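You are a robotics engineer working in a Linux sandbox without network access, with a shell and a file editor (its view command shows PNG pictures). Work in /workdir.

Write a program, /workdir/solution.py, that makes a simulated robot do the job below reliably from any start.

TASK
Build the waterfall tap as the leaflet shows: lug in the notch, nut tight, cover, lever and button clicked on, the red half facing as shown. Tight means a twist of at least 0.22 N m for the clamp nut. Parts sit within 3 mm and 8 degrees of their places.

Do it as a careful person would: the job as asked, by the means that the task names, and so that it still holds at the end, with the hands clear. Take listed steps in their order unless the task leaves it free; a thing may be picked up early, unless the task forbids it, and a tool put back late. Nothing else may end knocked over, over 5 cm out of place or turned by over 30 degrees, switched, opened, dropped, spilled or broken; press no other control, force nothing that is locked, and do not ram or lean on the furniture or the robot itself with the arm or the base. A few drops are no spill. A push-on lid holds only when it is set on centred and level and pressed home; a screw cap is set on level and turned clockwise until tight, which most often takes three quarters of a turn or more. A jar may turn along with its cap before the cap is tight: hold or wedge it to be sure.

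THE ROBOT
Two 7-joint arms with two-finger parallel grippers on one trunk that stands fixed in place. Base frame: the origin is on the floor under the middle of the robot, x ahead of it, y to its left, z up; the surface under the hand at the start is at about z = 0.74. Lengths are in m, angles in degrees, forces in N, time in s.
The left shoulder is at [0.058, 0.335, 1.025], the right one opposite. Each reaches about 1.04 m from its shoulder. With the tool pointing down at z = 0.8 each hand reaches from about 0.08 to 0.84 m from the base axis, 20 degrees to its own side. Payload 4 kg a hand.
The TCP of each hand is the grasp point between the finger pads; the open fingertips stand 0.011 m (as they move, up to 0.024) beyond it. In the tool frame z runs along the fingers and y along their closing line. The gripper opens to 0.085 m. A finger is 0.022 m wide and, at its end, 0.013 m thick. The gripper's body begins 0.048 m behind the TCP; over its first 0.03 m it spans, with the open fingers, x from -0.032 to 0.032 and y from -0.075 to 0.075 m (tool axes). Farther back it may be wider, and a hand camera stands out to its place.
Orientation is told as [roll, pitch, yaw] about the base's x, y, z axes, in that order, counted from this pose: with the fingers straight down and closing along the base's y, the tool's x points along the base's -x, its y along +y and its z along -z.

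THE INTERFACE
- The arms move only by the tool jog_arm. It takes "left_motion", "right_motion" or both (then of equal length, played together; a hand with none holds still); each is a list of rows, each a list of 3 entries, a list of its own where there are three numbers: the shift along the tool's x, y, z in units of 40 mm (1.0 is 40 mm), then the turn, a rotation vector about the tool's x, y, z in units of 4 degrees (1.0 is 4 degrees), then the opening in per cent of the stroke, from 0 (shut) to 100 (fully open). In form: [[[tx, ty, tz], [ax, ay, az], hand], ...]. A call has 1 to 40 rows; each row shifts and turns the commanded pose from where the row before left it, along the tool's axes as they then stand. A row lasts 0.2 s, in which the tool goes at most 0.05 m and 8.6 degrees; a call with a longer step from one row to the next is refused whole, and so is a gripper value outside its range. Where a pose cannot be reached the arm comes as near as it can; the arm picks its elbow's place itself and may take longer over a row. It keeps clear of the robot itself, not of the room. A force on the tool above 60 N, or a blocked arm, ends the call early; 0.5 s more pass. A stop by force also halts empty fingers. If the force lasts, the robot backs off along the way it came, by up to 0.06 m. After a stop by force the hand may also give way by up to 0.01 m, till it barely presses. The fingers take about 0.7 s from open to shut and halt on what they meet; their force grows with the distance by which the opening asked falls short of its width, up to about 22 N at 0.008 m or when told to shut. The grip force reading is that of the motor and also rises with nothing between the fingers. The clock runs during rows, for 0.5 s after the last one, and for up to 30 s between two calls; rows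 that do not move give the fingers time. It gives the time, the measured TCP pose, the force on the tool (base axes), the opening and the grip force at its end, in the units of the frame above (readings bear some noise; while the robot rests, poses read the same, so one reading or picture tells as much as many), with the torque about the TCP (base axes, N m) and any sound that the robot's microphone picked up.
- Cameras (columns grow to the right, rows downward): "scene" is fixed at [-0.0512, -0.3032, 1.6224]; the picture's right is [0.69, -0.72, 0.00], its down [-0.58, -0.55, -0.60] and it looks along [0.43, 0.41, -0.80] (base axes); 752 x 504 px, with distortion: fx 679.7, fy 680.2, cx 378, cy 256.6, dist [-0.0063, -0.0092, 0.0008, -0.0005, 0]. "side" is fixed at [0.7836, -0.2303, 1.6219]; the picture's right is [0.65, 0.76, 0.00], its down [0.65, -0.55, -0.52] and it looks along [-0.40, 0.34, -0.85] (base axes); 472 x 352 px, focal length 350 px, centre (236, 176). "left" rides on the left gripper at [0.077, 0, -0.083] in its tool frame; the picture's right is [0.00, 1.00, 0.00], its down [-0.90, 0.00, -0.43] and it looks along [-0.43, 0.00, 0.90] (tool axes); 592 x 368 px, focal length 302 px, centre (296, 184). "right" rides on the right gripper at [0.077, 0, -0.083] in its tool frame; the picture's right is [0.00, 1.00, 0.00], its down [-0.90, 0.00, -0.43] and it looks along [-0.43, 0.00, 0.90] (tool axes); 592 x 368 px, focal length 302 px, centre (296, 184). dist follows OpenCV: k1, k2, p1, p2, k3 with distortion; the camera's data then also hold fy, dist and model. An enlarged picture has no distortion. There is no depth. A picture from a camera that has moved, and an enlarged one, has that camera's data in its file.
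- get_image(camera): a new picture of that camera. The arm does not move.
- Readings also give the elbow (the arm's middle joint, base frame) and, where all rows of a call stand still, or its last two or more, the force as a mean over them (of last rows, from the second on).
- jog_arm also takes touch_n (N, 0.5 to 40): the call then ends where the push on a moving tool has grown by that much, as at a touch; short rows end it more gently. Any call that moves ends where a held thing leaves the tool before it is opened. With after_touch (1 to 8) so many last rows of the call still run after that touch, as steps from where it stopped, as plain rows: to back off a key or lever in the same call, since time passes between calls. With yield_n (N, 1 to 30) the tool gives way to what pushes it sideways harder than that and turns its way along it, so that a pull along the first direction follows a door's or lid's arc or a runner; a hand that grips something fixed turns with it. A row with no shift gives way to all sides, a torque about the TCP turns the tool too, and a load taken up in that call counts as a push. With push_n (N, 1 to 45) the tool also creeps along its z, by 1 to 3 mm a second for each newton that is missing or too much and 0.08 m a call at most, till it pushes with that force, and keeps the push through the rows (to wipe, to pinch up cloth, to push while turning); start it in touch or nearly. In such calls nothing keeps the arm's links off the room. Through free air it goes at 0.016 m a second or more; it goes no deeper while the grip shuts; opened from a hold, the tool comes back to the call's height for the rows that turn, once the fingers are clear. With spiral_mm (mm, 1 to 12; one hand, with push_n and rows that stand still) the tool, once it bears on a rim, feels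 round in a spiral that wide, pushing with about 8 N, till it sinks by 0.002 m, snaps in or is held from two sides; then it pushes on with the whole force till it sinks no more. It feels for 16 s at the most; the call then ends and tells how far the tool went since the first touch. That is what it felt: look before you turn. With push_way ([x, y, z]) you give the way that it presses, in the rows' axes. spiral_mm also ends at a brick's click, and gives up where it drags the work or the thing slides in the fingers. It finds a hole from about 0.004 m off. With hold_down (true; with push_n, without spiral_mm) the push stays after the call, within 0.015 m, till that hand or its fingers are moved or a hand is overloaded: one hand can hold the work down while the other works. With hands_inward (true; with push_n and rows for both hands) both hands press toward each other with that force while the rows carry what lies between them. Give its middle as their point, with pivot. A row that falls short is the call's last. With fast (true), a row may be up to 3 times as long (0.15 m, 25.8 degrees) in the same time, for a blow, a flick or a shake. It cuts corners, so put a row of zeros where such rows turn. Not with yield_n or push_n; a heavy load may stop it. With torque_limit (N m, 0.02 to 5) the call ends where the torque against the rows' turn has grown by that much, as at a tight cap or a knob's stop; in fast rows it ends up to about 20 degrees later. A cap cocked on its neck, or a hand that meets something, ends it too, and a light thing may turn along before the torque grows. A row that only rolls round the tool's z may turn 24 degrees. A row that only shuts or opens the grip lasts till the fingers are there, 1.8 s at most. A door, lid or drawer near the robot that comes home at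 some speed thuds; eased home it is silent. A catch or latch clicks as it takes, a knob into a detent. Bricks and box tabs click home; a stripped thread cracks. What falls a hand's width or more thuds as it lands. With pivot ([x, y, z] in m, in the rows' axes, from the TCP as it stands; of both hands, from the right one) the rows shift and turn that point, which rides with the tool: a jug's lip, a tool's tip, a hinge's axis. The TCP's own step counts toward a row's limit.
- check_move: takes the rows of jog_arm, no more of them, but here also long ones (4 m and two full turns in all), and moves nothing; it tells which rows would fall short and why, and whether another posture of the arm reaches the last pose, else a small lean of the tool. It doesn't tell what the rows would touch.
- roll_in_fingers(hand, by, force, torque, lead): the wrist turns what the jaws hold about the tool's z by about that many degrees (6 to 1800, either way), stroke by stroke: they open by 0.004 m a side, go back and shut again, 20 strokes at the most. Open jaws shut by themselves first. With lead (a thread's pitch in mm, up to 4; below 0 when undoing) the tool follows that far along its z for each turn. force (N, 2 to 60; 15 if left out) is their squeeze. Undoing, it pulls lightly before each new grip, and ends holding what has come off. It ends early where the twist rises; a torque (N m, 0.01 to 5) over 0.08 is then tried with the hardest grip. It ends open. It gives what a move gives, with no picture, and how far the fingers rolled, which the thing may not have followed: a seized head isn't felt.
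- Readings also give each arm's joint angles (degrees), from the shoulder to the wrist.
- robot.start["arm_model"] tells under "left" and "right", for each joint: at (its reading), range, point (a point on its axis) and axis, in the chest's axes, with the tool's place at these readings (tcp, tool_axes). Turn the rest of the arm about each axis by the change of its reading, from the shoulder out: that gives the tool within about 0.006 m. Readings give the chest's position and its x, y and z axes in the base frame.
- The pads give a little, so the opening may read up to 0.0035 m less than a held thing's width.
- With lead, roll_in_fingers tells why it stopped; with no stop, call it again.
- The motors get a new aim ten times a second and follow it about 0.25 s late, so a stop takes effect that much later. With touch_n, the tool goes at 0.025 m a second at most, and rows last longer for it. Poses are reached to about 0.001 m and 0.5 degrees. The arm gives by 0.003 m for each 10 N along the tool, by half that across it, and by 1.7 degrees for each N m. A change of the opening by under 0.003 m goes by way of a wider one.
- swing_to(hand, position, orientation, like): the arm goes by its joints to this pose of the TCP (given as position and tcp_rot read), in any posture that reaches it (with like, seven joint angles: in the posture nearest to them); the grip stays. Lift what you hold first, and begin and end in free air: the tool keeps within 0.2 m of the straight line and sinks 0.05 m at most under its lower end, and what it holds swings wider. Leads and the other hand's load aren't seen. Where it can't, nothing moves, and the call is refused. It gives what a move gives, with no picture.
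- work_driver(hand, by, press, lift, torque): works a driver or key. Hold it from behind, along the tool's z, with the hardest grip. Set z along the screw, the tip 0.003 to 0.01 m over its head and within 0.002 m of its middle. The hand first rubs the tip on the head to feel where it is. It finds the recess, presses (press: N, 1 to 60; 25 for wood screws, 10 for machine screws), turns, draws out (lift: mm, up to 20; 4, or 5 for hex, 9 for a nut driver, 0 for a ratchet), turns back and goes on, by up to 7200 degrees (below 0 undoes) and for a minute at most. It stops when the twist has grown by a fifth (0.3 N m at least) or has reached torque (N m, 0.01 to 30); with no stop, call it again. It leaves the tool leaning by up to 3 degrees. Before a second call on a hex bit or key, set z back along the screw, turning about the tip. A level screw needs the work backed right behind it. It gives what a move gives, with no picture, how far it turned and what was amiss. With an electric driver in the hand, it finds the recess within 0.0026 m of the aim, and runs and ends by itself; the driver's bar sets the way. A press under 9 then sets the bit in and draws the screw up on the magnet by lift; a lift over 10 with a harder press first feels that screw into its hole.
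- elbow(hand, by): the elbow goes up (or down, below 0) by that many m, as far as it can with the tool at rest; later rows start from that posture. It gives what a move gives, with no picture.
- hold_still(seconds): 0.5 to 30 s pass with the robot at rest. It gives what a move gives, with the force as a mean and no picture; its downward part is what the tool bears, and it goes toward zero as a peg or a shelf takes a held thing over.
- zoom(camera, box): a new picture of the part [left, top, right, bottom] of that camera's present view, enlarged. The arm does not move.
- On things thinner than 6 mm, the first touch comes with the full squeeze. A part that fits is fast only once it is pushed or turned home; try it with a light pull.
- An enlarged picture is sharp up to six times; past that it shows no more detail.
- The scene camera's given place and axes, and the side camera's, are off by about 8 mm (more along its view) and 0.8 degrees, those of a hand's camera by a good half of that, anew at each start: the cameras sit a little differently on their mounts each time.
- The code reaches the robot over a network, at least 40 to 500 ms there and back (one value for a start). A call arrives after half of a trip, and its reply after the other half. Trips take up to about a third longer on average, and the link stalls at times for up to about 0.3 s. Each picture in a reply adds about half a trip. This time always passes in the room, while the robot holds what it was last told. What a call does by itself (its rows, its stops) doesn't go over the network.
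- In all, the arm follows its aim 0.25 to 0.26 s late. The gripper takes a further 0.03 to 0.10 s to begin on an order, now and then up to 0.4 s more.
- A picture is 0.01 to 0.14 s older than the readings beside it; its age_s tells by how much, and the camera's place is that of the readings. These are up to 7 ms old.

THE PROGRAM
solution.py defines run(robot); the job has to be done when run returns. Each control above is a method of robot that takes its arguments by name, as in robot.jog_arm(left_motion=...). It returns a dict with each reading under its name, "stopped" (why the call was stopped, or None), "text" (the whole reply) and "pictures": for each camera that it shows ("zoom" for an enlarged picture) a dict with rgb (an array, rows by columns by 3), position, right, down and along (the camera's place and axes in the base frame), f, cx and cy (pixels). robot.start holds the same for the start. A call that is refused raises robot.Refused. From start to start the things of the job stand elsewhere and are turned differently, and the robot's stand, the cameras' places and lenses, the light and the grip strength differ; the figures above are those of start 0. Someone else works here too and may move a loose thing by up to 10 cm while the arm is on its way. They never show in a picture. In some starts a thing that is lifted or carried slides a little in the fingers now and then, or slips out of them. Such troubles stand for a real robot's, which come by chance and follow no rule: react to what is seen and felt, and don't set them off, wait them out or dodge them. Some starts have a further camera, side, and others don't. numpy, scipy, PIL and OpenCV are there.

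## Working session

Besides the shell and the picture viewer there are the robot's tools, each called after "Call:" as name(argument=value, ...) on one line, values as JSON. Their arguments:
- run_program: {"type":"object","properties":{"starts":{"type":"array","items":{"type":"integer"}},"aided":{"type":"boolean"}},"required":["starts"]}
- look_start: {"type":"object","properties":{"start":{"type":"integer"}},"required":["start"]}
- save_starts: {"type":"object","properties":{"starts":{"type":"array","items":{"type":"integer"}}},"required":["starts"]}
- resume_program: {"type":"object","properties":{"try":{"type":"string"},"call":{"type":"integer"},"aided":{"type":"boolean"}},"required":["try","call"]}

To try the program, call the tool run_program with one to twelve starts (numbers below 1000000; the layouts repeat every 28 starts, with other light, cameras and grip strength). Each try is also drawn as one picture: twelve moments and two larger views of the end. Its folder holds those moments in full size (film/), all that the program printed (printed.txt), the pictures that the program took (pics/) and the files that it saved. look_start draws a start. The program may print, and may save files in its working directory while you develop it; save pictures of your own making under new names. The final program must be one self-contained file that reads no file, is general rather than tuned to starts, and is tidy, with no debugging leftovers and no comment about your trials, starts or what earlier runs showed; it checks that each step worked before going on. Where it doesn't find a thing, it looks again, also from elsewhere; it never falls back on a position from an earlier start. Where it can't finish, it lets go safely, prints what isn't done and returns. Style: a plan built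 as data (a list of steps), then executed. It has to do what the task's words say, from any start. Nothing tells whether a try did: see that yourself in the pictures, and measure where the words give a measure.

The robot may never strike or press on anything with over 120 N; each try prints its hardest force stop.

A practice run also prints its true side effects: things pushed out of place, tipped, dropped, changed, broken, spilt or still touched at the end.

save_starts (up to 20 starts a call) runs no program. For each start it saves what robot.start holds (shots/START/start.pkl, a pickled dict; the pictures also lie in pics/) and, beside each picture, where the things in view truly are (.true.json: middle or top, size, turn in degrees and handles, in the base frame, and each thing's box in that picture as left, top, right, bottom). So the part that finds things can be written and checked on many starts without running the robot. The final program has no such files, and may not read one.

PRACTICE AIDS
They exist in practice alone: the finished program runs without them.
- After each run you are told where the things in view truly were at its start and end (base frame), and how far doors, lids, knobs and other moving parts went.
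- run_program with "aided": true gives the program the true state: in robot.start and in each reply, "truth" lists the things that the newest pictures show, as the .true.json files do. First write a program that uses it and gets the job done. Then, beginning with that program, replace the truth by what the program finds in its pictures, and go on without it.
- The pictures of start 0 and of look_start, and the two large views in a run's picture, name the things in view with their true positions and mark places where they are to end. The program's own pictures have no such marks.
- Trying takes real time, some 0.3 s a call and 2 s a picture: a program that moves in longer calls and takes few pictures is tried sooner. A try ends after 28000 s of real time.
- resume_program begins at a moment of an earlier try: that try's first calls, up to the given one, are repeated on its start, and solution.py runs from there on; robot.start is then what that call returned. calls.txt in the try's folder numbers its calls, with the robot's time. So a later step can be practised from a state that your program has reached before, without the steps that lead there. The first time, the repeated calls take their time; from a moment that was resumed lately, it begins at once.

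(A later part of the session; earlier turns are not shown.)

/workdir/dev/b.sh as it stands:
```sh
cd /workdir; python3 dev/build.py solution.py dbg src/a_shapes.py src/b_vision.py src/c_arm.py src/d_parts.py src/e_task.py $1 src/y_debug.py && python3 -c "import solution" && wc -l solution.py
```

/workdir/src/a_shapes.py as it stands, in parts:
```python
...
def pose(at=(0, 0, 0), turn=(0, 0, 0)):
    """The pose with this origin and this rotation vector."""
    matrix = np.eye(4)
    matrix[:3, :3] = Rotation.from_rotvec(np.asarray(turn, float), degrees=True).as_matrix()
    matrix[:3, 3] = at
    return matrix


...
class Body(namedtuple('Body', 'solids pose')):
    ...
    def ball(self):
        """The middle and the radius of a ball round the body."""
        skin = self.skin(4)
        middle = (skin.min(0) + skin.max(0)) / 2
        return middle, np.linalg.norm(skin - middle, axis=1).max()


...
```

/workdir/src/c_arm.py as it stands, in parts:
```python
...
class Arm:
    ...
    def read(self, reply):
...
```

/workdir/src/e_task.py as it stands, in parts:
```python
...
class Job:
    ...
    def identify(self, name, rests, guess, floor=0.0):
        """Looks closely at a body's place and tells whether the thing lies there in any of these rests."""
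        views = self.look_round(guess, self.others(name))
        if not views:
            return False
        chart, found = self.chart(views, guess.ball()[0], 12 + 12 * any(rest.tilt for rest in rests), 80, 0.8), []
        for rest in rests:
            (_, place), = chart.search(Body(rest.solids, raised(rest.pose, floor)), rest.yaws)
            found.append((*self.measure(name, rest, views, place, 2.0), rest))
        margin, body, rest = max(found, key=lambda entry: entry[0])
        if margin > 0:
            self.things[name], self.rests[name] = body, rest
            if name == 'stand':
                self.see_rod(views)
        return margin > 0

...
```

```bash
cd /workdir; for n in 17 19 20 21; do echo == $n; grep -v '^    ' runs/025_start$n/trace.txt | cut -c1-200 | head -14; done; echo; cut -c1-220 runs/025_start14/trace.txt
```

```text
== 17
[18] tap 0.41 [453. -81.   0.]r[  0.   0. 180.]
[107] cal [0.8  0.77 0.78 0.73 0.77 0.67 0.79 0.78 0.8  0.73 0.79 0.73] [455.1 -79.9   0. ]r[  -0.    -0.  -179.8] [-4.81  0.49  4.11  0.16 -0.24 -0.06] [ 6.35 -1.83 -7.09 -0.09  0.15 -0.6 ]
[107] leaflet 0.26 [ 689.1 -160.2    0. ]r[0. 0. 6.]
[130] find nut nut like 0.93 [335.56 197.26   0.  ] err [-0.4  0.3  0. ] yaw 29 tilt 0
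[157] find lever lever like 0.29 [559.44 -64.44   0.  ] err [-5.2 -0.1  0. ] yaw 3 tilt 0
[171] find lever lever like 0.11 [573.39 233.69   0.  ] err [  8.7 298.    0. ] yaw 135 tilt 0
[212] find lever lever like 0.28 [558.02 -64.83   0.  ] err [-6.6 -0.5  0. ] yaw 4 tilt 0
[225] find lever lever like 0.12 [253.34  87.     0.  ] err [-311.3  151.3    0. ] yaw 58 tilt 0
[234] find lever lever like 0.08 [557.95 185.74   0.  ] err [ -6.7 250.1   0. ] yaw -152 tilt 0
[274] find lever lever like 0.35 [560.3  -64.86   0.  ] err [-4.4 -0.5  0. ] yaw 2 tilt 0
[283] find lever lever like 0.23 [425.03 -31.93  13.5 ] err [-139.6   32.4   13.5] yaw 149 tilt 0
[301] find lever lever like 0.12 [257.1  126.14   0.  ] err [-307.6  190.5    0. ] yaw 54 tilt 0
[338] find lever lever like 0.27 [558.67 -65.57   0.  ] err [-6.  -1.2  0. ] yaw 2 tilt 0
[365] find lever lever like 0.14 [567.91 222.78   0.  ] err [  3.3 287.1   0. ] yaw -177 tilt 0
== 19
[19] tap 0.36 [552.  18.   0.]r[  0.   0. 180.]
[115] cal [0.81 0.82 0.83 0.81 0.81 0.77 0.79 0.83 0.84 0.82 0.83 0.78] [555.5  20.3   0.4]r[  -0.   -0. -180.] [ 3.4  -2.11 -4.31  0.3  -0.58 -0.63] [-0.48  2.17  5.76  0.76  0.35  0.31]
[115] leaflet 0.30 [747.5  47.4   0. ]r[ 0.   0.  -4.5]
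[141] find nut nut like 0.94 [680.85 224.04   0.  ] err [-0.2  0.   0. ] yaw 27 tilt 0
[172] find lever lever like 0.21 [ 645.81 -184.22    0.  ] err [  1.5 -10.6   0. ] yaw -4 tilt 0
[186] find lever lever like 0.13 [353.56  61.26   0.  ] err [-290.8  234.9    0. ] yaw 14 tilt 0
[196] find lever lever like 0.28 [448.99  82.52   0.  ] err [-195.3  256.2    0. ] yaw 15 tilt 0
[236] find lever lever like 0.24 [ 644.94 -182.33    0.  ] err [ 0.6 -8.7  0. ] yaw -3 tilt 0
[256] find lever lever like 0.10 [334.86 178.98   0.  ] err [-309.5  352.6    0. ] yaw 49 tilt 0
[277] find lever lever like 0.21 [536.92 -26.43  13.5 ] err [-107.4  147.2   13.5] yaw 110 tilt 0
[317] find lever lever like 0.22 [ 645.72 -182.52    0.  ] err [ 1.4 -8.9  0. ] yaw -4 tilt 0
[328] find lever lever like 0.21 [522.98 -21.21  13.5 ] err [-121.3  152.4   13.5] yaw 104 tilt 0
[350] find lever lever like 0.26 [527.    62.77  13.5 ] err [-117.3  236.4   13.5] yaw 103 tilt 0
[390] find lever lever like 0.30 [ 645.86 -178.85    0.  ] err [ 1.5 -5.2  0. ] yaw -4 tilt 0
== 20
[13] tap 0.33 [408. -24.   0.]r[  0.   0. 180.]
[94] cal [0.81 0.84 0.84 0.85 0.82 0.73 0.81 0.79 0.78 0.78 0.83 0.78] [404.9 -30.3   0.2]r[  -0.    -0.  -179.9] [-3.54  1.62 -3.99 -0.35  0.31 -0.49] [-0.14 -1.    0.69  0.01 -0.11 -0.46]
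[94] leaflet 0.28 [ 623.9 -146.8    0. ]r[ 0.   0.  -4.5]
[125] find nut nut like 0.92 [271.57  34.53   0.  ] err [ 0.6 -0.5  0. ] yaw 34 tilt 0
[145] find lever lever like 0.26 [ 300.87 -113.89    0.  ] err [ -4.3 -12.7   0. ] yaw 1 tilt 0
[156] find lever lever like 0.13 [204.35 121.74   0.  ] err [-100.8  222.9    0. ] yaw -161 tilt 0
[164] find lever lever like 0.14 [204.91 163.98   0.  ] err [-100.3  265.2    0. ] yaw 20 tilt 0
[205] find lever lever like 0.25 [ 300.55 -114.31    0.  ] err [ -4.6 -13.1   0. ] yaw 1 tilt 0
[216] find lever lever like 0.11 [204.42 124.42   0.  ] err [-100.7  225.6    0. ] yaw 13 tilt 0
[224] find lever lever like 0.15 [206.67 157.08   0.  ] err [-98.5 258.3   0. ] yaw -160 tilt 0
[260] find lever lever like 0.22 [373.01 -65.27  13.5 ] err [67.9 35.9 13.5] yaw 101 tilt 0
[268] find lever lever like 0.26 [ 300.7  -114.41    0.  ] err [ -4.5 -13.2   0. ] yaw 1 tilt 0
[284] find lever lever like 0.10 [200.6  157.21   0.  ] err [-104.6  258.4    0. ] yaw 20 tilt 0
[324] find lever lever like 0.25 [ 300.56 -114.31    0.  ] err [ -4.6 -13.1   0. ] yaw 1 tilt 0
== 21
[22] tap 0.47 [405.  72.   0.]r[  0.   0. 180.]
[100] cal [0.8  0.81 0.8  0.83 0.81 0.76 0.8  0.82 0.8  0.77 0.84 0.75] [405.3  69.   -0. ]r[  0.   0. 180.] [-1.29  2.43 -0.31  0.15  0.17 -0.08] [-3.55 -0.22  1.94  0.06  0.27  0.33]
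[100] leaflet 0.24 [609.3 -48.1   0. ]r[ 0.  0. -3.]
[132] find nut nut like 0.91 [282.4   27.21   0.  ] err [ 0.4 -0.8  0. ] yaw 76 tilt 0
[149] find lever lever like 0.22 [507.74 -13.69   0.  ] err [13.3  2.9  0. ] yaw -0 tilt 0
[184] find lever lever like 0.22 [508.23 -15.06   0.  ] err [13.8  1.5  0. ] yaw -1 tilt 0
[204] find lever lever like 0.21 [389.54 115.91  13.5 ] err [-104.9  132.5   13.5] yaw -12 tilt 0
[242] find lever lever like 0.22 [508.61 -15.73   0.  ] err [14.1  0.8  0. ] yaw 1 tilt 0
[262] find lever lever like 0.19 [383.07  21.1   13.5 ] err [-111.4   37.7   13.5] yaw -12 tilt 0
[289] find lever lever like 0.22 [378.71 106.89  13.5 ] err [-115.8  123.5   13.5] yaw -6 tilt 0
[333] find lever lever like 0.22 [507.81 -14.67   0.  ] err [13.3  1.9  0. ] yaw -1 tilt 0
[345] find lever lever like 0.16 [322.88 364.47   0.  ] err [-171.6  381.     0. ] yaw 38 tilt 0
Could not find the parts: the lever is not in sight
Not done: find the parts; set the comb into the spout; set the cartridge in, lug in the notch; set the nut on; tighten the nut; click the cover on; click the lever on; click the button in, red half to

[14] tap 0.43 [504. -33.   0.]r[  0.   0. 180.]
[103] cal [0.77 0.79 0.85 0.84 0.81 0.76 0.82 0.85 0.83 0.81 0.81 0.79] [504.6 -30.1   0.7]r[  0.    0.  179.8] [-0.64  1.08  6.2   0.26 -0.6   0.24] [-3.65 -2.06  5.47  0.17  0.04  0.17]
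[103] leaflet 0.30 [726.6  74.3   0. ]r[ 0.  0. 12.]
[135] find nut nut like 0.91 [382.94  54.44   0.  ] err [-0.1  0.4  0. ] yaw 92 tilt 0
[156] find lever lever like 0.67 [ 440.24 -264.63    0.  ] err [-0.2 -0.1  0. ] yaw -0 tilt 0
[176] find stand stand like 0.67 [627.53 127.34   0.  ] err [-0.5 -0.7  0. ] yaw 160 tilt 0
[176] find stand rod like 0.74 [627.49 127.07   4.01] err [-1.5  1.1  0. ] yaw 160 tilt 2
[191] find cover cover like 0.71 [ 564.63 -146.17    0.  ] err [-0.4 -0.2  0. ] yaw 73 tilt 0
[212] find cartridge cartridge like 0.72 [463.26  88.67   0.  ] err [-0.1  0.3  0. ] yaw -2 tilt 0
[226] find button button like 0.84 [ 445.19 -180.38    0.  ] err [-0.8  0.6  0. ] yaw -0 tilt 0
[239] find comb comb like 0.66 [428.4  183.85   0.  ] err [-0.6 -0.2  0. ] yaw -1 tilt 0
[239] plan comb left cost 2.95 open 28.00 leans 0 0 tcp [ 0.   0.  40.5] twists -78 -34 len 404 535
[247] pick comb comb like 0.72 [428.95 184.32   0.  ] err [-0.   0.3  0. ] yaw 0 tilt 0
[272]   witness 3.62 59 [ 441.45 -275.31  348.38]
[279]   load comb like [0.74 0.68] gap 11.90 scan [ 0.   0.6 -0. ] shift [-0.  -0.2 -0.6] turn [-0.  0.  0.] true [ 0.5  0.3 40.3] err [0.3 0.1 0.8] yaw -0 tilt 0
    [290] insert comb l [428.9 -29.6 102. ] F[-0.1  0.3  0.4] gap 11.9 | row 12 (left hand): touch | 
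[290]   load comb like [0.8  0.78] gap 11.90 scan [ 0.  0. -0.] shift [ 0.  -0.1  0.2] turn [-0.  0.  0.] true [ 0.5  0.  40. ] err [0.1 0.1 0.3] yaw -0 tilt 0
[290]   insert comb off [-0.5  -0.06 -0.4 ] click False
[296]   seated comb like [0.8  0.86] fit [-0.61 -0.53 -1.3 ] [ 0.    0.24 -0.  ] goal vs truth err [0.6 0.2 0.7] yaw -0 tilt 0
[296] plan cartridge left cost 2.46 open 37.00 leans 0 0 tcp [ 0.   0.  68.2] twists 53 -54 len 482 600
[306] pick cartridge cartridge like 0.72 [462.75  88.62   0.  ] err [-0.6  0.3  0. ] yaw -1 tilt 0
[332]   witness 3.55 59 [ 514.74 -275.78  412.33]
[336]   load cartridge like [0.77 0.79] gap 20.80 scan [ 0.   0.6 -0. ] shift [ 0.  -0.3 -0.2] turn [ 0.  0. -0.] true [ 1.7  0.3 68.8] err [0.7 0.5 0.2] yaw -1 tilt 0
    [353] insert cartridge l [505.1 -29.3 144.6] F[ 0.1  0.2 -0.2] gap 20.8 | row 25 (left hand): touch | 
[353]   load cartridge like [0.65 0.69] gap 20.80 scan [ 0.5  0.  -0. ] shift [ 0.   0.2 -0.2] turn [0. 0. 0.] true [ 0.9  0.5 68.6] err [ 0.6 -0.2  0.2] yaw -1 tilt 0
[353]   insert cartridge off [ 0.44 -0.12 -0.51] click False
[359]   seated cartridge like [0.77 0.81] fit [ 0.12 -0.26  0.04] [-0.15 -0.01  0.26] goal vs truth err [ 0.1 -0.1  0.7] yaw -1 tilt 0
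[359] plan nut right cost 2.37 open 60.60 leans 0 0 tcp [ 0.   0.  25.8] twists 13 -2 len 509 564
[380] pick nut nut like 0.95 [382.44  54.21   0.  ] err [-0.6  0.2  0. ] yaw 92 tilt 0
[399]   witness 4.42 53 [581.99 207.69 382.35]
[406]   load nut like [0.86 0.81] gap 43.90 scan [-0.5  0.6 -0. ] shift [ 0.  -0.7  0. ] turn [-0.  0.  0.] true [ 0.1 -0.3 26.1] err [-0.4  0.2  0.2] yaw 92 tilt 0
    [413] insert nut r [505.  -30.2 136.7] F[-0.4  0.3 -0.1] gap 43.9 | row 10 (right hand): touch | 
[413]   load nut like [0.92 0.91] gap 43.90 scan [ 0.  0. -0.] shift [0.  0.2 0.2] turn [-0.  0. -0.] true [ 0.1 -0.1 25.7] err [-0.5  0.2 -0.4] yaw 92 tilt 0
[413]   insert nut off [-0.09  0.24 -1.15] click False
[418]   seated nut like [0.92 0.88] fit [-0.03 -0.09 -0.67] [ 0.04  0.03 -0.  ] goal vs truth err [-0.4 -0.1  0.7] yaw 92 tilt 0
time_s: 501.6 None [ 0.9 -0.1 -2.4]
    [556] tighten r [504.9 -29.9 134.2] F[-0.3  0.2  0.4] gap 65.6 | the twist at the wrist rose to the torque asked for | fingers rolled: 502.0 | strokes: 5 | stopped: the twist at the wrist rose to the torque asked for
time_s: 555.6 the twist at the wrist rose to the torque asked for [ 0.3  0.2 -3.3]
[558]   seated nut like [0.91] fit [-0.33 -0.01 -0.63] [-0.07 -0.22  0.  ] goal vs truth err [-0.4 -0.1  0.7] yaw 106 tilt 0
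[558] plan cover right cost 2.51 open 66.00 leans 0 0 tcp [ 0.   0.  24.9] twists 12 13 len 542 562
[566] pick cover cover like 0.79 [ 564.49 -146.28    0.  ] err [-0.5 -0.3  0. ] yaw 73 tilt 0
Could not click the cover on: the fingers missed the cover
[623] find cover cover like 0.09 [ 293.67 -192.27    0.  ] err [-277.3   14.7    0. ] yaw 72 tilt 0
[623] find cover cover like 0.21 [ 288.32 -178.92   25.  ] err [-282.7   28.1   25. ] yaw -18 tilt 0
[623] find cover cover like 0.14 [ 293.32 -181.82   24.7 ] err [-277.7   25.2   24.7] yaw -108 tilt 0
[644] find cover cover like 0.72 [ 571.09 -206.59    0.  ] err [0.1 0.4 0. ] yaw 72 tilt 0
[644] find cover cover like 0.31 [ 578.59 -206.18   25.  ] err [ 7.6  0.8 25. ] yaw -119 tilt 0
[644] find cover cover like 0.57 [ 572.93 -207.07   24.7 ] err [ 1.9 -0.1 24.7] yaw -108 tilt 0
[644] plan cover right cost 2.52 open 66.00 leans 0 0 tcp [ 0.   0.  24.9] twists 4 13 len 530 562
[654] pick cover cover like 0.73 [ 570.9  -206.48    0.  ] err [-0.1  0.5  0. ] yaw 72 tilt 0
[679]   witness 3.72 59 [514.36 216.07 395.13]
[684]   load cover like [0.64 0.57] gap 50.90 scan [-0.5 -0.6 -0. ] shift [ 0.  -0.6  0.9] turn [ 0.  0. -0.] true [ 0.1 -0.  25.6] err [-0.6 -0.1 -0.8] yaw 73 tilt 0
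    [699] insert cover r [504.7 -30.4 129.7] F[-1.6  0.7 -2. ] gap 50.9 | row 14 (right hand): touch | heard: snap
[699]   load cover like [0.64 0.47] gap 50.90 scan [-0.5  3.  -0. ] shift [ 0.  -0.4 -2.9] turn [ 0.  0. -0.] true [ 0.5  0.  25.7] err [-1.2 -0.1  2.2] yaw 73 tilt 0
[699]   insert cover off [-0.79 -0.07  1.49] click True
    [703] insert cover r [504.7 -30.4 129.7] F[-1.   0.6 -0.2] gap 50.9 | row 7 (right hand): touch | 
[707]   seated cover like [0.78 0.72] fit [0.36 0.73 1.42] [-0.06 -0.12 -0.  ] goal vs truth err [-0.4 -0.1  0.7] yaw 73 tilt 0
[707] plan lever right cost 3.08 open 60.00 leans 0 0 tcp [-0.   0.  26.9] twists 91 -72 len 391 571
[722] pick lever lever like 0.61 [ 440.26 -264.53    0.  ] err [-0.1  0.   0. ] yaw -0 tilt 0
[749]   witness 4.18 71 [368.54 181.8  440.43]
[754]   load lever like [0.65 0.46] gap 43.90 scan [ 0.  0. -0.] shift [-0.   0.1 -1.4] turn [ 0. -0. -0.] true [-0.8 -0.2 27.6] err [ 1.1 -0.3  1.6] yaw 0 tilt 0
    [768] insert lever r [504.6 -30.4 161.5] F[ 0.6 -0.2  0.5] gap 43.9 | row 11 (right hand): touch | 
[768]   load lever like [0.68 0.67] gap 43.90 scan [ 0.  -1.2 -0. ] shift [ 0.  -0.1  0.6] turn [ 0. -0. -0.] true [ 0.4 -0.1 27.5] err [0.2 0.4 0.9] yaw 1 tilt 0
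[768]   insert lever off [0.54 0.09 1.18] click False
    [771] insert lever r [505.  -30.5 160.5] F[ 3.7  0.2 -1.5] gap 43.9 | row 6 (right hand): touch | heard: snap
[776]   seated lever like [0.68 0.69] fit [ 0.32 -0.39  0.05] [ 0.07 -0.14 -1.1 ] goal vs truth err [-0.4  0.3  0.7] yaw 1 tilt 0
[776] plan button right cost 3.45 open 35.00 leans 0 0 tcp [ 0.  -0.  31.3] twists -69 73 len 420 579
[789] pick button button like 0.85 [ 444.8  -180.39    0.  ] err [-1.2  0.6  0. ] yaw 0 tilt 0
[815]   witness 3.59 71 [389.09 183.9  444.28]
[819]   load button like [0.78 0.62] gap 18.70 scan [-1.  -0.6 -0. ] shift [ 0.  -1.   1.1] turn [-0. -0.  0.] true [ 0.6  0.3 31.2] err [ 0.2 -1.  -1.4] yaw 1 tilt 0
    [832] insert button r [505.4 -30.5 187.3] F[ 0.  -0.2  0.6] gap 18.7 | row 6 (right hand): touch | 
[832]   load button like [0.81 0.63] gap 18.70 scan [ 0.  0. -0.] shift [0.  0.  0.4] turn [-0. -0.  0.] true [ 0.7 -0.  31.3] err [ 0.6 -0.9 -1.8] yaw 1 tilt 0
[832]   insert button off [ 0.95 -0.87  2.52] click False
    [836] insert button r [505.1 -30.7 182.8] F[-0.2 -2.5  1.3] gap 18.7 | row 10 (right hand): touch | heard: snap
[840]   seated button like [0.9  0.85] fit [-0.2   0.19  0.45] [ 0.05  0.05 -0.72] goal vs truth err [-0.4 -0.1  0.7] yaw 1 tilt 0
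[840] plan rod left cost 5.02 open 30.00 leans 2 0 tcp [ -0.8  -2.9 101.5] twists -72 49 len 632 627
[867] pick rod rod like 0.75 [627.43 127.09   4.01] err [-1.6  1.1  0. ] yaw 160 tilt 2
[895]   witness 3.93 45 [ 668.45 -201.99  375.38]
[902]   load rod like [0.72 0.78] gap 13.70 scan [-1.   0.6 -0.5] shift [-0.7 -1.1 -0.4] turn [ 0.  -0.5 -0. ] true [ -1.2   0.6 101.3] err [-1.   1.3  0.1] yaw 160 tilt 1
[914]   load rod like [0.73 0.81] gap 13.70 scan [0.5 1.8 0. ] shift [-0.1  0.3 -1.7] turn [-0.2 -0.1  0. ] true [ -1.6   0.9 101.7] err [-0.7  1.3  2.2] yaw 160 tilt 1
    [931] insert rod l [549.1 -31.5 115.5] F[ 0.4 -0.3  0.5] gap 13.7 | row 23 (left hand): touch | 
[931]   load rod like [0.68 0.63] gap 13.70 scan [ 0.5 -1.8  1. ] shift [0.9 0.6 1.9] turn [-0.   0.6  0. ] true [ -1.8   0.6 101.5] err [0.3 0.4 0.1] yaw 160 tilt 1
[931]   insert rod off [ 0.72 -0.39 -0.61] click False
[938]   seated rod like [0.8  0.74] fit [-0.31 -0.21  2.18] [ 0.22 -0.04  0.  ] goal vs truth err [-0.4 -0.2  0.7] yaw 161 tilt 0
sim 947.0 real 1061 pictures 93 calls 283 max left elbow y 0.38 swings 10
```

```bash
cd /workdir; grep -n "LEVER = " -A6 src_v2/a_shapes.py; grep -n "def identify" -A22 src_v2/e_task.py; grep -n "def measure" -A16 src_v2/e_task.py;  grep -n "def locate" -A16 src_v2/e_task.py; grep -n "def vacant" -A10 src_v2/e_task.py
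```

```text
211:LEVER = [
212-    Tube(22, (18, 24.1), bore=7, bevel=2, shows='t', tint='grey'),
213-    Tube(22, (0, 18), shows='s'),
214-    box((19, 65), (-11.5, 11.5), (17, 23.8), bevel=1.5, shows='t', tint='grey'),
215-]
216-BUTTON = [
217-    Prism(ring_of(8, range(180, 361, 30)), (14, 14.8), shows='', tint='red'),grep: src_v2/e_task.py: No such file or directory
grep: src_v2/e_task.py: No such file or directory
grep: src_v2/e_task.py: No such file or directory
grep: src_v2/e_task.py: No such file or directory
```

```bash
cd /workdir; python3 - <<'E'
p='src/e_task.py'; s=open(p).read()
s=s.replace("""        chart, found = self.chart(views, guess.ball()[0], 12 + 12 * any(rest.tilt for rest in rests), 80, 0.8), []
""","""        middle, span = (guess.ball()[0], 24) if rests[-1].tilt else (guess.pose[:3, 3], 12)
        chart, found = self.chart(views, middle, span, 80, 0.8), []
""")
open(p,'w').write(s)
E
sh dev/b.sh
```

```text
1551 solution.py
```

Call:
run_program(starts=[17,19,20,21,22,23,24,25,26,27], aided=true)

```text
start 17: the program ran to its end; ended at 834 s after 343 calls; force stops 0; side effects: none; picture: runs/026_start17/film.png
truly, at the start (base frame, m): flow comb middle [0.328, 0.042, 0.753], turned -1.0 degrees; tap cartridge middle [0.572, 0.22, 0.775], turned 78.0 degrees; pop-up rod middle [0.406, 0.027, 0.79], turned -51.0 degrees; clamp nut middle [0.336, 0.197, 0.748], turned 61.0 degrees; dome cover middle [0.551, 0.08, 0.753], turned -82.0 degrees; mixer lever middle [0.546, -0.076, 0.752], turned -58.0 degrees; red and blue index button middle [0.44, -0.35, 0.747], turned -159.0 degrees; rod stand middle [0.405, 0.028, 0.756], turned -51.0 degrees
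truly, at the end (base frame, m): flow comb middle [0.38, -0.08, 0.815], turned -90.0 degrees; tap cartridge middle [0.454, -0.08, 0.851], turned -89.0 degrees; pop-up rod middle [0.497, -0.08, 0.8], turned -156.0 degrees; clamp nut middle [0.455, -0.08, 0.853], turned -31.0 degrees; dome cover middle [0.455, -0.08, 0.857], turned 8.0 degrees; mixer lever middle [0.433, -0.08, 0.885], turned -90.0 degrees; red and blue index button middle [0.455, -0.08, 0.899], turned -90.0 degrees; rod stand middle [0.406, 0.027, 0.756], turned -51.0 degrees
sim 833.5 real 1044 pictures 86 calls 259 max left elbow y 0.3731 swings 9

start 19: the program ran to its end; ended at 933 s after 329 calls; force stops 0; side effects: none; picture: runs/026_start19/film.png
truly, at the start (base frame, m): flow comb middle [0.623, -0.053, 0.753], turned -95.0 degrees; tap cartridge middle [0.675, 0.039, 0.775], turned -54.0 degrees; pop-up rod middle [0.552, 0.19, 0.79], turned -81.0 degrees; clamp nut middle [0.681, 0.224, 0.748], turned 63.0 degrees; dome cover middle [0.445, 0.091, 0.753], turned -5.0 degrees; mixer lever middle [0.639, -0.195, 0.752], turned -14.0 degrees; red and blue index button middle [0.48, -0.033, 0.747], turned 4.0 degrees; rod stand middle [0.551, 0.192, 0.756], turned -81.0 degrees
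truly, at the end (base frame, m): flow comb middle [0.48, 0.02, 0.815], turned -90.0 degrees; tap cartridge middle [0.553, 0.02, 0.851], turned -90.0 degrees; pop-up rod middle [0.598, 0.02, 0.8], turned 38.0 degrees; clamp nut middle [0.555, 0.02, 0.853], turned 122.0 degrees; dome cover middle [0.555, 0.02, 0.857], turned -95.0 degrees; mixer lever middle [0.533, 0.02, 0.885], turned -90.0 degrees; red and blue index button middle [0.555, 0.02, 0.899], turned -90.0 degrees; rod stand middle [0.551, 0.192, 0.756], turned -81.0 degrees
sim 932.6 real 1163 pictures 84 calls 247 max left elbow y 0.4025 swings 10

start 20: the program ran to its end; ended at 1004 s after 418 calls; force stops 0; side effects: wt rod on the floor; picture: runs/026_start20/film.png
truly, at the start (base frame, m): flow comb middle [0.527, 0.043, 0.753], turned -166.0 degrees; tap cartridge middle [0.278, 0.125, 0.775], turned 118.0 degrees; pop-up rod middle [0.307, 0.215, 0.79], turned -83.0 degrees; clamp nut middle [0.271, 0.035, 0.748], turned 56.0 degrees; dome cover middle [0.477, -0.163, 0.753], turned 99.0 degrees; mixer lever middle [0.298, -0.122, 0.752], turned -19.0 degrees; red and blue index button middle [0.419, -0.107, 0.747], turned 113.0 degrees; leaflet middle [0.719, -0.148, 0.873], turned -94.0 degrees; rod stand middle [0.306, 0.217, 0.756], turned -83.0 degrees
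truly, at the end (base frame, m): flow comb middle [0.329, -0.031, 0.815], turned 90.0 degrees; tap cartridge middle [0.404, -0.03, 0.851], turned -92.0 degrees; pop-up rod middle [0.338, 0.205, 0.005], turned -127.0 degrees; clamp nut middle [0.405, -0.03, 0.853], turned -49.0 degrees; dome cover middle [0.405, -0.03, 0.857], turned 173.0 degrees; mixer lever middle [0.383, -0.03, 0.885], turned -90.0 degrees; red and blue index button middle [0.405, -0.03, 0.899], turned -90.0 degrees; rod stand middle [0.306, 0.217, 0.756], turned -83.0 degrees
Could not set the rod into its guide: the rod does not go in
Could not set the rod into its guide: no grasp reaches the rod
Not done: set the rod into its guide; take the hands clear
sim 1003.5 real 1223 pictures 102 calls 318 max left elbow y 0.4232 swings 12

start 21: the program ran to its end; ended at 1127 s after 458 calls; force stops 0; side effects: none; picture: runs/026_start21/film.png
truly, at the start (base frame, m): flow comb middle [0.487, 0.114, 0.753], turned 37.0 degrees; tap cartridge middle [0.321, 0.362, 0.775], turned -43.0 degrees; pop-up rod middle [0.411, 0.209, 0.79], turned -123.0 degrees; clamp nut middle [0.282, 0.028, 0.748], turned 14.0 degrees; dome cover middle [0.441, -0.231, 0.753], turned -54.0 degrees; mixer lever middle [0.516, -0.012, 0.752], turned 102.0 degrees; red and blue index button middle [0.297, 0.299, 0.747], turned -138.0 degrees; rod stand middle [0.411, 0.21, 0.756], turned -123.0 degrees; leaflet middle [0.703, -0.052, 0.873], turned -93.0 degrees
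truly, at the end (base frame, m): flow comb middle [0.33, 0.07, 0.815], turned 90.0 degrees; tap cartridge middle [0.404, 0.07, 0.851], turned -89.0 degrees; pop-up rod middle [0.447, 0.069, 0.8], turned -33.0 degrees; clamp nut middle [0.405, 0.07, 0.853], turned -16.0 degrees; dome cover middle [0.405, 0.07, 0.857], turned 36.0 degrees; mixer lever middle [0.383, 0.07, 0.885], turned -89.0 degrees; red and blue index button middle [0.405, 0.07, 0.899], turned -90.0 degrees; rod stand middle [0.411, 0.211, 0.756], turned -123.0 degrees
Could not set the comb into the spout: stopped in row 3 (right hand): the force on the tool changed by as much as was asked; the commanded pose now li
sim 1126.9 real 1407 pictures 119 calls 341 max left elbow y 0.5266 swings 14

start 22: the program ran to its end; ended at 1052 s after 428 calls; force stops 0; side effects: none; picture: runs/026_start22/film.png
truly, at the start (base frame, m): flow comb middle [0.319, -0.214, 0.753], turned -159.0 degrees; tap cartridge middle [0.235, -0.013, 0.775], turned 172.0 degrees; pop-up rod middle [0.31, 0.033, 0.79], turned -103.0 degrees; clamp nut middle [0.364, 0.154, 0.748], turned -14.0 degrees; dome cover middle [0.432, -0.188, 0.753], turned 73.0 degrees; mixer lever middle [0.409, -0.007, 0.752], turned -19.0 degrees; red and blue index button middle [0.487, -0.124, 0.747], turned 143.0 degrees; rod stand middle [0.31, 0.034, 0.756], turned -103.0 degrees; leaflet middle [0.722, -0.016, 0.873], turned -98.0 degrees
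truly, at the end (base frame, m): flow comb middle [0.33, -0.08, 0.815], turned -90.0 degrees; tap cartridge middle [0.403, -0.08, 0.851], turned -91.0 degrees; pop-up rod middle [0.447, -0.081, 0.8], turned 13.0 degrees; clamp nut middle [0.405, -0.08, 0.853], turned -153.0 degrees; dome cover middle [0.405, -0.08, 0.857], turned 43.0 degrees; mixer lever middle [0.383, -0.08, 0.885], turned -90.0 degrees; red and blue index button middle [0.405, -0.08, 0.899], turned -91.0 degrees; rod stand middle [0.309, 0.034, 0.756], turned -103.0 degrees
Could not click the lever on: the fingers missed the lever
sim 1052.0 real 1377 pictures 107 calls 323 max left elbow y 0.3965 swings 13

start 23: the program ran to its end; ended at 1220 s after 477 calls; force stops 0; side effects: none; picture: runs/026_start23/film.png
truly, at the start (base frame, m): flow comb middle [0.506, 0.204, 0.753], turned 175.0 degrees; tap cartridge middle [0.686, -0.029, 0.775], turned 103.0 degrees; pop-up rod middle [0.566, 0.277, 0.79], turned -71.0 degrees; clamp nut middle [0.525, 0.105, 0.748], turned -143.0 degrees; dome cover middle [0.435, -0.026, 0.753], turned 30.0 degrees; mixer lever middle [0.493, -0.134, 0.752], turned 179.0 degrees; red and blue index button middle [0.56, -0.211, 0.747], turned 70.0 degrees; rod stand middle [0.565, 0.278, 0.756], turned -71.0 degrees
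truly, at the end (base frame, m): flow comb middle [0.48, 0.019, 0.815], turned 90.0 degrees; tap cartridge middle [0.554, 0.02, 0.851], turned -91.0 degrees; pop-up rod middle [0.597, 0.019, 0.8], turned -11.0 degrees; clamp nut middle [0.555, 0.02, 0.853], turned 94.0 degrees; dome cover middle [0.555, 0.02, 0.857], turned 9.0 degrees; mixer lever middle [0.533, 0.02, 0.885], turned -90.0 degrees; red and blue index button middle [0.555, 0.02, 0.899], turned -90.0 degrees; rod stand middle [0.566, 0.277, 0.756], turned -71.0 degrees
Could not click the lever on: stopped in row 9 (left hand): the held thing left the tool; the commanded pose is now the measured one
sim 1220.2 real 1627 pictures 123 calls 356 max left elbow y 0.4191 swings 14

start 24: the program ran to its end; ended at 858 s after 360 calls; force stops 0; side effects: none; picture: runs/026_start24/film.png
truly, at the start (base frame, m): flow comb middle [0.38, 0.18, 0.753], turned -158.0 degrees; tap cartridge middle [0.35, -0.017, 0.775], turned 106.0 degrees; pop-up rod middle [0.456, 0.071, 0.79], turned -55.0 degrees; clamp nut middle [0.443, 0.206, 0.748], turned -59.0 degrees; dome cover middle [0.529, -0.202, 0.753], turned 6.0 degrees; mixer lever middle [0.443, -0.259, 0.752], turned 147.0 degrees; red and blue index button middle [0.354, -0.201, 0.747], turned -1.0 degrees; rod stand middle [0.454, 0.072, 0.756], turned -55.0 degrees; leaflet middle [0.728, -0.046, 0.873], turned -80.0 degrees
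truly, at the end (base frame, m): flow comb middle [0.38, -0.08, 0.815], turned 90.0 degrees; tap cartridge middle [0.453, -0.081, 0.851], turned -90.0 degrees; pop-up rod middle [0.497, -0.081, 0.8], turned -160.0 degrees; clamp nut middle [0.455, -0.08, 0.853], turned 16.0 degrees; dome cover middle [0.455, -0.08, 0.857], turned 65.0 degrees; mixer lever middle [0.433, -0.081, 0.885], turned -90.0 degrees; red and blue index button middle [0.455, -0.081, 0.899], turned -90.0 degrees; rod stand middle [0.454, 0.071, 0.756], turned -55.0 degrees
sim 858.2 real 1086 pictures 86 calls 276 max left elbow y 0.4175 swings 14

start 25: the program ran to its end; ended at 811 s after 355 calls; force stops 0; side effects: none; picture: runs/026_start25/film.png
truly, at the start (base frame, m): flow comb middle [0.326, 0.123, 0.753], turned 101.0 degrees; tap cartridge middle [0.346, 0.23, 0.775], turned -98.0 degrees; pop-up rod middle [0.467, 0.025, 0.79], turned -105.0 degrees; clamp nut middle [0.421, 0.12, 0.748], turned 42.0 degrees; dome cover middle [0.328, 0.015, 0.753], turned -46.0 degrees; mixer lever middle [0.487, -0.339, 0.752], turned 67.0 degrees; red and blue index button middle [0.564, -0.242, 0.747], turned -53.0 degrees; leaflet middle [0.638, 0.005, 0.873], turned -93.0 degrees; rod stand middle [0.467, 0.026, 0.756], turned -105.0 degrees
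truly, at the end (base frame, m): flow comb middle [0.38, -0.081, 0.815], turned 90.0 degrees; tap cartridge middle [0.454, -0.08, 0.851], turned -91.0 degrees; pop-up rod middle [0.497, -0.081, 0.8], turned 150.0 degrees; clamp nut middle [0.455, -0.08, 0.853], turned 114.0 degrees; dome cover middle [0.455, -0.08, 0.857], turned -61.0 degrees; mixer lever middle [0.433, -0.08, 0.885], turned -90.0 degrees; red and blue index button middle [0.455, -0.08, 0.899], turned -90.0 degrees; rod stand middle [0.467, 0.026, 0.756], turned -105.0 degrees
sim 811.1 real 1025 pictures 88 calls 269 max left elbow y 0.3944 swings 12

start 26: the program ran to its end; ended at 645 s after 262 calls; force stops 0; side effects: none; picture: runs/026_start26/film.png
truly, at the start (base frame, m): flow comb middle [0.571, 0.122, 0.753], turned -154.0 degrees; tap cartridge middle [0.465, 0.243, 0.775], turned 43.0 degrees; pop-up rod middle [0.384, 0.123, 0.79], turned -64.0 degrees; clamp nut middle [0.347, -0.073, 0.748], turned -89.0 degrees; dome cover middle [0.432, -0.173, 0.753], turned -107.0 degrees; mixer lever middle [0.601, -0.169, 0.752], turned 169.0 degrees; red and blue index button middle [0.398, 0.038, 0.747], turned -54.0 degrees; rod stand middle [0.383, 0.124, 0.756], turned -64.0 degrees
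truly, at the end (base frame, m): flow comb middle [0.38, -0.031, 0.815], turned 90.0 degrees; tap cartridge middle [0.453, -0.031, 0.851], turned -90.0 degrees; pop-up rod middle [0.384, 0.123, 0.79], turned -64.0 degrees; clamp nut middle [0.455, -0.03, 0.853], turned -118.0 degrees; dome cover middle [0.455, -0.03, 0.857], turned -62.0 degrees; mixer lever middle [0.433, -0.031, 0.885], turned -90.0 degrees; red and blue index button middle [0.398, 0.038, 0.747], turned -54.0 degrees; rod stand middle [0.383, 0.124, 0.756], turned -64.0 degrees; leaflet middle [0.804, -0.082, 0.873], turned -84.0 degrees
Could not click the button in, red half to the left: no grasp reaches the button
Not done: click the button in, red half to the left; set the rod into its guide; take the hands clear
sim 644.2 real 848 pictures 70 calls 194 max left elbow y 0.3827 swings 9

start 27: the program ran to its end; ended at 858 s after 360 calls; force stops 0; side effects: none; picture: runs/026_start27/film.png
truly, at the start (base frame, m): flow comb middle [0.556, 0.063, 0.753], turned 66.0 degrees; tap cartridge middle [0.547, -0.008, 0.775], turned 19.0 degrees; pop-up rod middle [0.522, 0.143, 0.79], turned -121.0 degrees; clamp nut middle [0.609, -0.139, 0.748], turned -162.0 degrees; dome cover middle [0.37, -0.188, 0.753], turned 164.0 degrees; mixer lever middle [0.522, -0.286, 0.752], turned -8.0 degrees; red and blue index button middle [0.357, -0.129, 0.747], turned -179.0 degrees; rod stand middle [0.522, 0.145, 0.756], turned -121.0 degrees
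truly, at the end (base frame, m): flow comb middle [0.43, -0.13, 0.815], turned 90.0 degrees; tap cartridge middle [0.503, -0.13, 0.851], turned -93.0 degrees; pop-up rod middle [0.547, -0.13, 0.8], turned 133.0 degrees; clamp nut middle [0.505, -0.13, 0.853], turned -164.0 degrees; dome cover middle [0.505, -0.13, 0.857], turned -91.0 degrees; mixer lever middle [0.483, -0.13, 0.885], turned -91.0 degrees; red and blue index button middle [0.505, -0.13, 0.899], turned -90.0 degrees; rod stand middle [0.522, 0.145, 0.756], turned -121.0 degrees
sim 858.3 real 1073 pictures 86 calls 276 max left elbow y 0.3742 swings 13
```

```bash
cd /workdir; echo == 20; sed -n '/plan rod/,$p' runs/026_start20/trace.txt | cut -c1-210; echo == 26;  grep -n "plan\|find button" runs/026_start26/trace.txt | cut -c1-200; echo == 21; sed -n '/plan comb/,/plan cartridge/p' runs/026_start21/trace.txt | cut -c1-210
```

```text
== 20
[747] plan rod left cost 5.14 open 30.00 leans 13 12 tcp [  5.1  -1.4 103.2] twists 22 51 len 372 601
[789] pick rod rod like 0.78 [306.32 216.3    4.  ] err [-0.7  1.3  0. ] yaw 173 tilt 2
[810]   witness 4.13 45 [ 568.02 -203.57  383.52]
[816]   load rod like [0.79 0.87] gap 14.10 scan [ 0.   0.  -0.5] shift [-0.7 -0.5  0.3] turn [ 0.3 -0.5  0. ] true [ 15.5   0.2 101.7] err [-0.3  0.4 -0.3] yaw 173 tilt 0
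[828]   load rod like [0.78 0.75] gap 14.10 scan [-0.5  0.6  0. ] shift [ 0.5  0.1 -0.5] turn [-0.   0.4 -0. ] true [ 15.8   0.1 101.6] err [-0.1  0.3  0. ] yaw 173 tilt 0
    [845] insert rod l [452.2 -30.5 116.8] F[0.7 0.5 1.9] gap 14.1 | row 24 (left hand): touch | 
[845]   load rod like [0.71 0.68] gap 14.10 scan [ 0.   0.6 -3. ] shift [-4.4  0.   0.3] turn [-0. -3. -0.] true [ 15.8  -0.6 101.7] err [-4.4 -0.5  0.8] yaw 173 tilt 1
[845]   insert rod off [-4.3  -0.25  0.61] click False
[851]   load rod like [0.78 0.84] gap 14.10 scan [ 0.  -0.6  3. ] shift [ 4.6 -0.1  0.4] turn [ 0.1  3.1 -0. ] true [ 16.1  -0.5 101.9] err [-0.2 -0.2 -0.3] yaw 173 tilt 0
[863]   load rod like [0.74 0.76] gap 14.10 scan [ 0.   0.6 -0.5] shift [-0.5  0.1 -0.6] turn [ 0.  -0.3  0. ] true [ 16.2  -0.3 102.2] err [-0.6 -0.1  0.8] yaw 173 tilt 0
    [880] insert rod l [451.5 -30.1 117. ] F[0.  0.7 0.5] gap 14.1 | row 24 (left hand): touch | 
[880]   load rod like [0.74 0.69] gap 14.10 scan [ 0.   0.6 -2.5] shift [-4.  -0.1  0.3] turn [-0.  -2.7 -0. ] true [ 15.8  -0.7 101.9] err [-4.3 -0.5  0.8] yaw 173 tilt 0
[880]   insert rod off [-4.19 -0.27  0.66] click False
[885]   load rod like [0.77 0.8 ] gap 14.10 scan [0.  0.  2.5] shift [ 3.5 -0.5 -0.1] turn [ 0.3  2.4 -0. ] true [ 15.5  -0.4 102. ] err [-0.5  0.3  0.3] yaw 173 tilt 0
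[896]   load rod like [0.77 0.79] gap 14.10 scan [0. 0. 0.] shift [ 0.  -0.1  0.3] turn [ 0.2 -0.   0. ] true [ 15.2  -0.5 101.9] err [-0.3  0.4 -0.2] yaw 173 tilt 0
    [912] insert rod l [452.2 -30.4 116.9] F[-0.3  0.   0.6] gap 14.1 | row 24 (left hand): touch | 
[912]   load rod like [0.73 0.82] gap 14.10 scan [-0.5  1.2 -2.5] shift [-3.8 -0.3 -0.3] turn [-0.2 -2.5  0. ] true [ 15.2  -0.9 101.9] err [-4.   0.3  0.9] yaw 173 tilt 0
[912]   insert rod off [-3.9  -0.5   0.72] click False
Could not set the rod into its guide: the rod does not go in
    [937] set down rod l [311.  213.4 135.1] F[0.4 0.  1.1] gap 14.1 | row 11 (left hand): touch | 
    [938] set down rod l [311.  213.4 135.1] F[ 0.   0.  -0.2] gap 29.4 |  | heard: thud
    [942] set down rod l [321.4 208.9 246.4] F[-0.3  0.2 -0.9] gap 29.4 |  | heard: thud, thud
[968] find stand stand like 0.77 [305.23 217.     0.  ] err [-0.8 -0.   0. ] yaw 173 tilt 0
[968] find stand rod like 0.21 [305.69 217.27   4.  ] err [-32.3  12.3 748. ] yaw -143 tilt 87
[997] find rod rod like 0.33 [218.85  66.     2.98] err [-119.1 -139.   747. ] yaw 124 tilt 87
[997] plan rod None
[997] plan rod None
[997] plan rod None
Could not set the rod into its guide: no grasp reaches the rod
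Not done: set the rod into its guide; take the hands clear
sim 1003.5 real 1223 pictures 102 calls 318 max left elbow y 0.4232 swings 12
== 26
10:[205] find button button like 0.88 [397.49  38.26   0.  ] err [-0.5  0.3  0. ] yaw 0 tilt 0
12:[214] plan comb left cost 2.52 open 28.00 leans 0 0 tcp [-0.  -0.  40.5] twists 62 -29 len 557 502
20:[266] plan cartridge left cost 2.50 open 37.00 leans 0 0 tcp [ 0.   0.  68.2] twists 53 -50 len 424 564
27:[314] plan nut left cost 5.85 open 60.60 leans 12 12 tcp [-1.2 -4.6 27.6] twists -33 -58 len 547 579
39:[512] plan cover left cost 2.68 open 66.00 leans 0 0 tcp [-0.  -0.  24.9] twists -54 -20 len 632 559
48:[578] plan lever right cost 2.71 open 60.00 leans 0 0 tcp [-0.  -0.  26.9] twists -103 -25 len 559 533
61:[644] plan button None
62:[644] plan button None
== 21
[210] plan comb right cost 3.07 open 28.00 leans 0 0 tcp [-0.  -0.  40.5] twists -21 22 len 623 502
[226] pick comb comb like 0.62 [487.27 113.84   0.  ] err [ 0.3 -0.2  0. ] yaw 180 tilt 0
[248]   witness 3.47 59 [342.06 315.37 350.68]
[256]   load comb like [0.65 0.37] gap 11.90 scan [ 0.   1.2 -0. ] shift [-0.  -0.9 -1.3] turn [ 0. -0. -0.] true [-0.5  0.1 39.6] err [-0.3 -0.1  0.8] yaw 180 tilt 1
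    [269] insert comb r [330.4  70.1 101.8] F[0.  1.1 0.4] gap 11.9 | row 10 (right hand): touch | 
[269]   load comb like [0.63 0.61] gap 11.90 scan [ 0.5  1.2 -0. ] shift [-0.   0.1 -1.5] turn [-0. -0.  0.] true [-1.1 -0.1 39.8] err [-0.   0.5  2.6] yaw 180 tilt 0
[269]   insert comb off [-0.36  0.7   2.84] click False
    [278] insert comb r [328.7  70.  102.2] F[0.3 0.1 1.1] gap 11.9 | row 3 (right hand): it sank and bears again, or is held from two sides | the right tool went since the first touch: [-0.0016, -0.0001, 0.000
    [280] insert comb r [328.7  70.1 102.2] F[0.6 1.2 0. ] gap 11.9 | row 3 (right hand): touch | 
[280]   load comb like [0.53 0.63] gap 11.90 scan [ 0.5  3.6 -0. ] shift [ 0.   0.2 -3.3] turn [ 0. -0. -0.] true [-1.4 -0.3 40.2] err [0.3 0.8 6.2] yaw -179 tilt 1
[280]   insert comb off [-1.07  0.95  6.51] click False
    [299] insert comb r [329.6  70.3 102. ] F[-0.4  0.   0.5] gap 11.9 | row 2 (right hand): touch | 
[299]   load comb like [0.46 0.46] gap 11.90 scan [ 0.5  3.6 -0. ] shift [ 0.1  0.2 -3.2] turn [-0. -0. -0.] true [-0.9  0.5 40. ] err [-0.2  0.3  9.2] yaw 180 tilt 1
[299]   insert comb off [-0.57  1.46  9.52] click False
[302]   load comb like [0.65 0.42] gap 11.90 scan [ 0.  -8.4 -0. ] shift [-0.1 -0.5  8.2] turn [-0. -0. -0.] true [-1.  -0.4 40.1] err [0.1 0.3 1.2] yaw 180 tilt 1
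    [315] insert comb r [330.2  70.1 101.9] F[-0.6 -1.  -1. ] gap 11.9 | row 10 (right hand): touch | 
[315]   load comb like [0.6  0.51] gap 11.90 scan [ 1.   1.2 -0. ] shift [ 0.   0.2 -1.3] turn [-0. -0.  0.] true [-1.2  0.  39.9] err [-0.1  0.6  2.3] yaw -180 tilt 0
[315]   insert comb off [-0.48  0.76  2.56] click False
    [334] insert comb r [329.2  70.1 102.1] F[-1.   0.3  0.9] gap 11.9 | row 3 (right hand): touch | 
[334]   load comb like [0.54 0.45] gap 11.90 scan [ 1.5  3.6 -0. ] shift [ 0.   0.1 -3.5] turn [0. 0. 0.] true [-1.3  0.2 40.1] err [-0.2  0.7  5.9] yaw -180 tilt 0
[334]   insert comb off [-1.52  0.83  6.23] click False
    [354] insert comb r [329.3  69.9 102.1] F[0.7 2.  0.6] gap 11.9 | row 2 (right hand): touch | 
[354]   load comb like [0.49 0.48] gap 11.90 scan [ 1.   3.6 -0. ] shift [ 0.   0.5 -3.3] turn [-0. -0.  0.] true [-1.5  0.  40.1] err [0.5 0.8 9.3] yaw -180 tilt 1
[354]   insert comb off [-0.84  0.93  9.55] click False
[357]   load comb like [0.47 0.45] gap 11.90 scan [ 0.5  3.6 -0. ] shift [ 0.   0.  -3.8] turn [0. 0. 0.] true [-0.9 -0.1 40.5] err [ 0.8  0.3 13.5] yaw 180 tilt 1
    [359] insert comb r [330.   68.7 115.9] F[-0.9  0.5  1.5] gap 11.9 | row 3 (right hand): touch | 
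Could not set the comb into the spout: stopped in row 3 (right hand): the force on the tool changed by as much as was asked; the commanded pose now lies on the row's line, as far along as the tool got
    [376] set down comb r [488.9 115.3  40. ] F[-0.7 -0.5  0.4] gap 11.9 | row 5 (right hand): touch | 
[423] find comb comb like 0.17 [297.24  35.56   0.  ] err [-190.8  -79.4    0. ] yaw 73 tilt 0
[423] find comb comb like 0.24 [290.91  30.3    6.  ] err [-197.1  -84.7    6. ] yaw -142 tilt 0
[423] find comb comb like 0.13 [294.73  37.35  27.  ] err [-193.3  -77.6   27. ] yaw -87 tilt 0
[434] find comb comb like 0.18 [216.9  146.19   0.  ] err [-271.1   31.2    0. ] yaw 54 tilt 0
[434] find comb comb like 0.14 [220.56 145.27   6.  ] err [-267.4   30.3    6. ] yaw -126 tilt 0
[434] find comb comb like 0.22 [216.53 145.72  27.  ] err [-271.5   30.7   27. ] yaw -125 tilt 0
[447] find comb comb like 0.56 [488.   114.31   0.  ] err [-0.  -0.7  0. ] yaw -179 tilt 0
[447] find comb comb like 0.19 [495.35  95.47   6.  ] err [  7.4 -19.5   6. ] yaw -179 tilt 0
[447] find comb comb like 0.40 [487.89 114.5   27.  ] err [-0.1 -0.5 27. ] yaw 2 tilt 0
[447] plan comb right cost 3.05 open 28.00 leans 0 0 tcp [-0.  -0.  40.5] twists -21 22 len 624 502
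[462] pick comb comb like 0.63 [487.56 114.3    0.  ] err [-0.4 -0.7  0. ] yaw 180 tilt 0
[479]   witness 3.27 59 [341.68 315.71 350.38]
[488]   load comb like [0.66 0.5 ] gap 11.90 scan [ 0.   0.6 -0. ] shift [ 0.  -0.1  0.2] turn [ 0. -0. -0.] true [ 0.8 -0.1 41. ] err [ 0.2 -0.7 -0. ] yaw -180 tilt 0
    [502] insert comb r [330.1  68.9 102.7] F[-1.2  0.6 -0.3] gap 11.9 | row 11 (right hand): touch | 
[502]   load comb like [0.59 0.65] gap 11.90 scan [ 0.   1.8 -0. ] shift [-0.   0.  -1.6] turn [-0. -0. -0.] true [ 1.2 -0.1 40.7] err [ 0.2 -1.1  1.3] yaw -180 tilt 0
[502]   insert comb off [-0.12  0.04  1.56] click False
[507]   seated comb like [0.69 0.62] fit [-0.18 -0.02  1.39] [0.   0.05 0.  ] goal vs truth err [ 0.3 -1.2 -0.3] yaw -180 tilt 0
[507] plan cartridge left cost 4.49 open 37.00 leans 12 12 tcp [-1.6  1.6 70. ] twists 7 5 len 339 520
```

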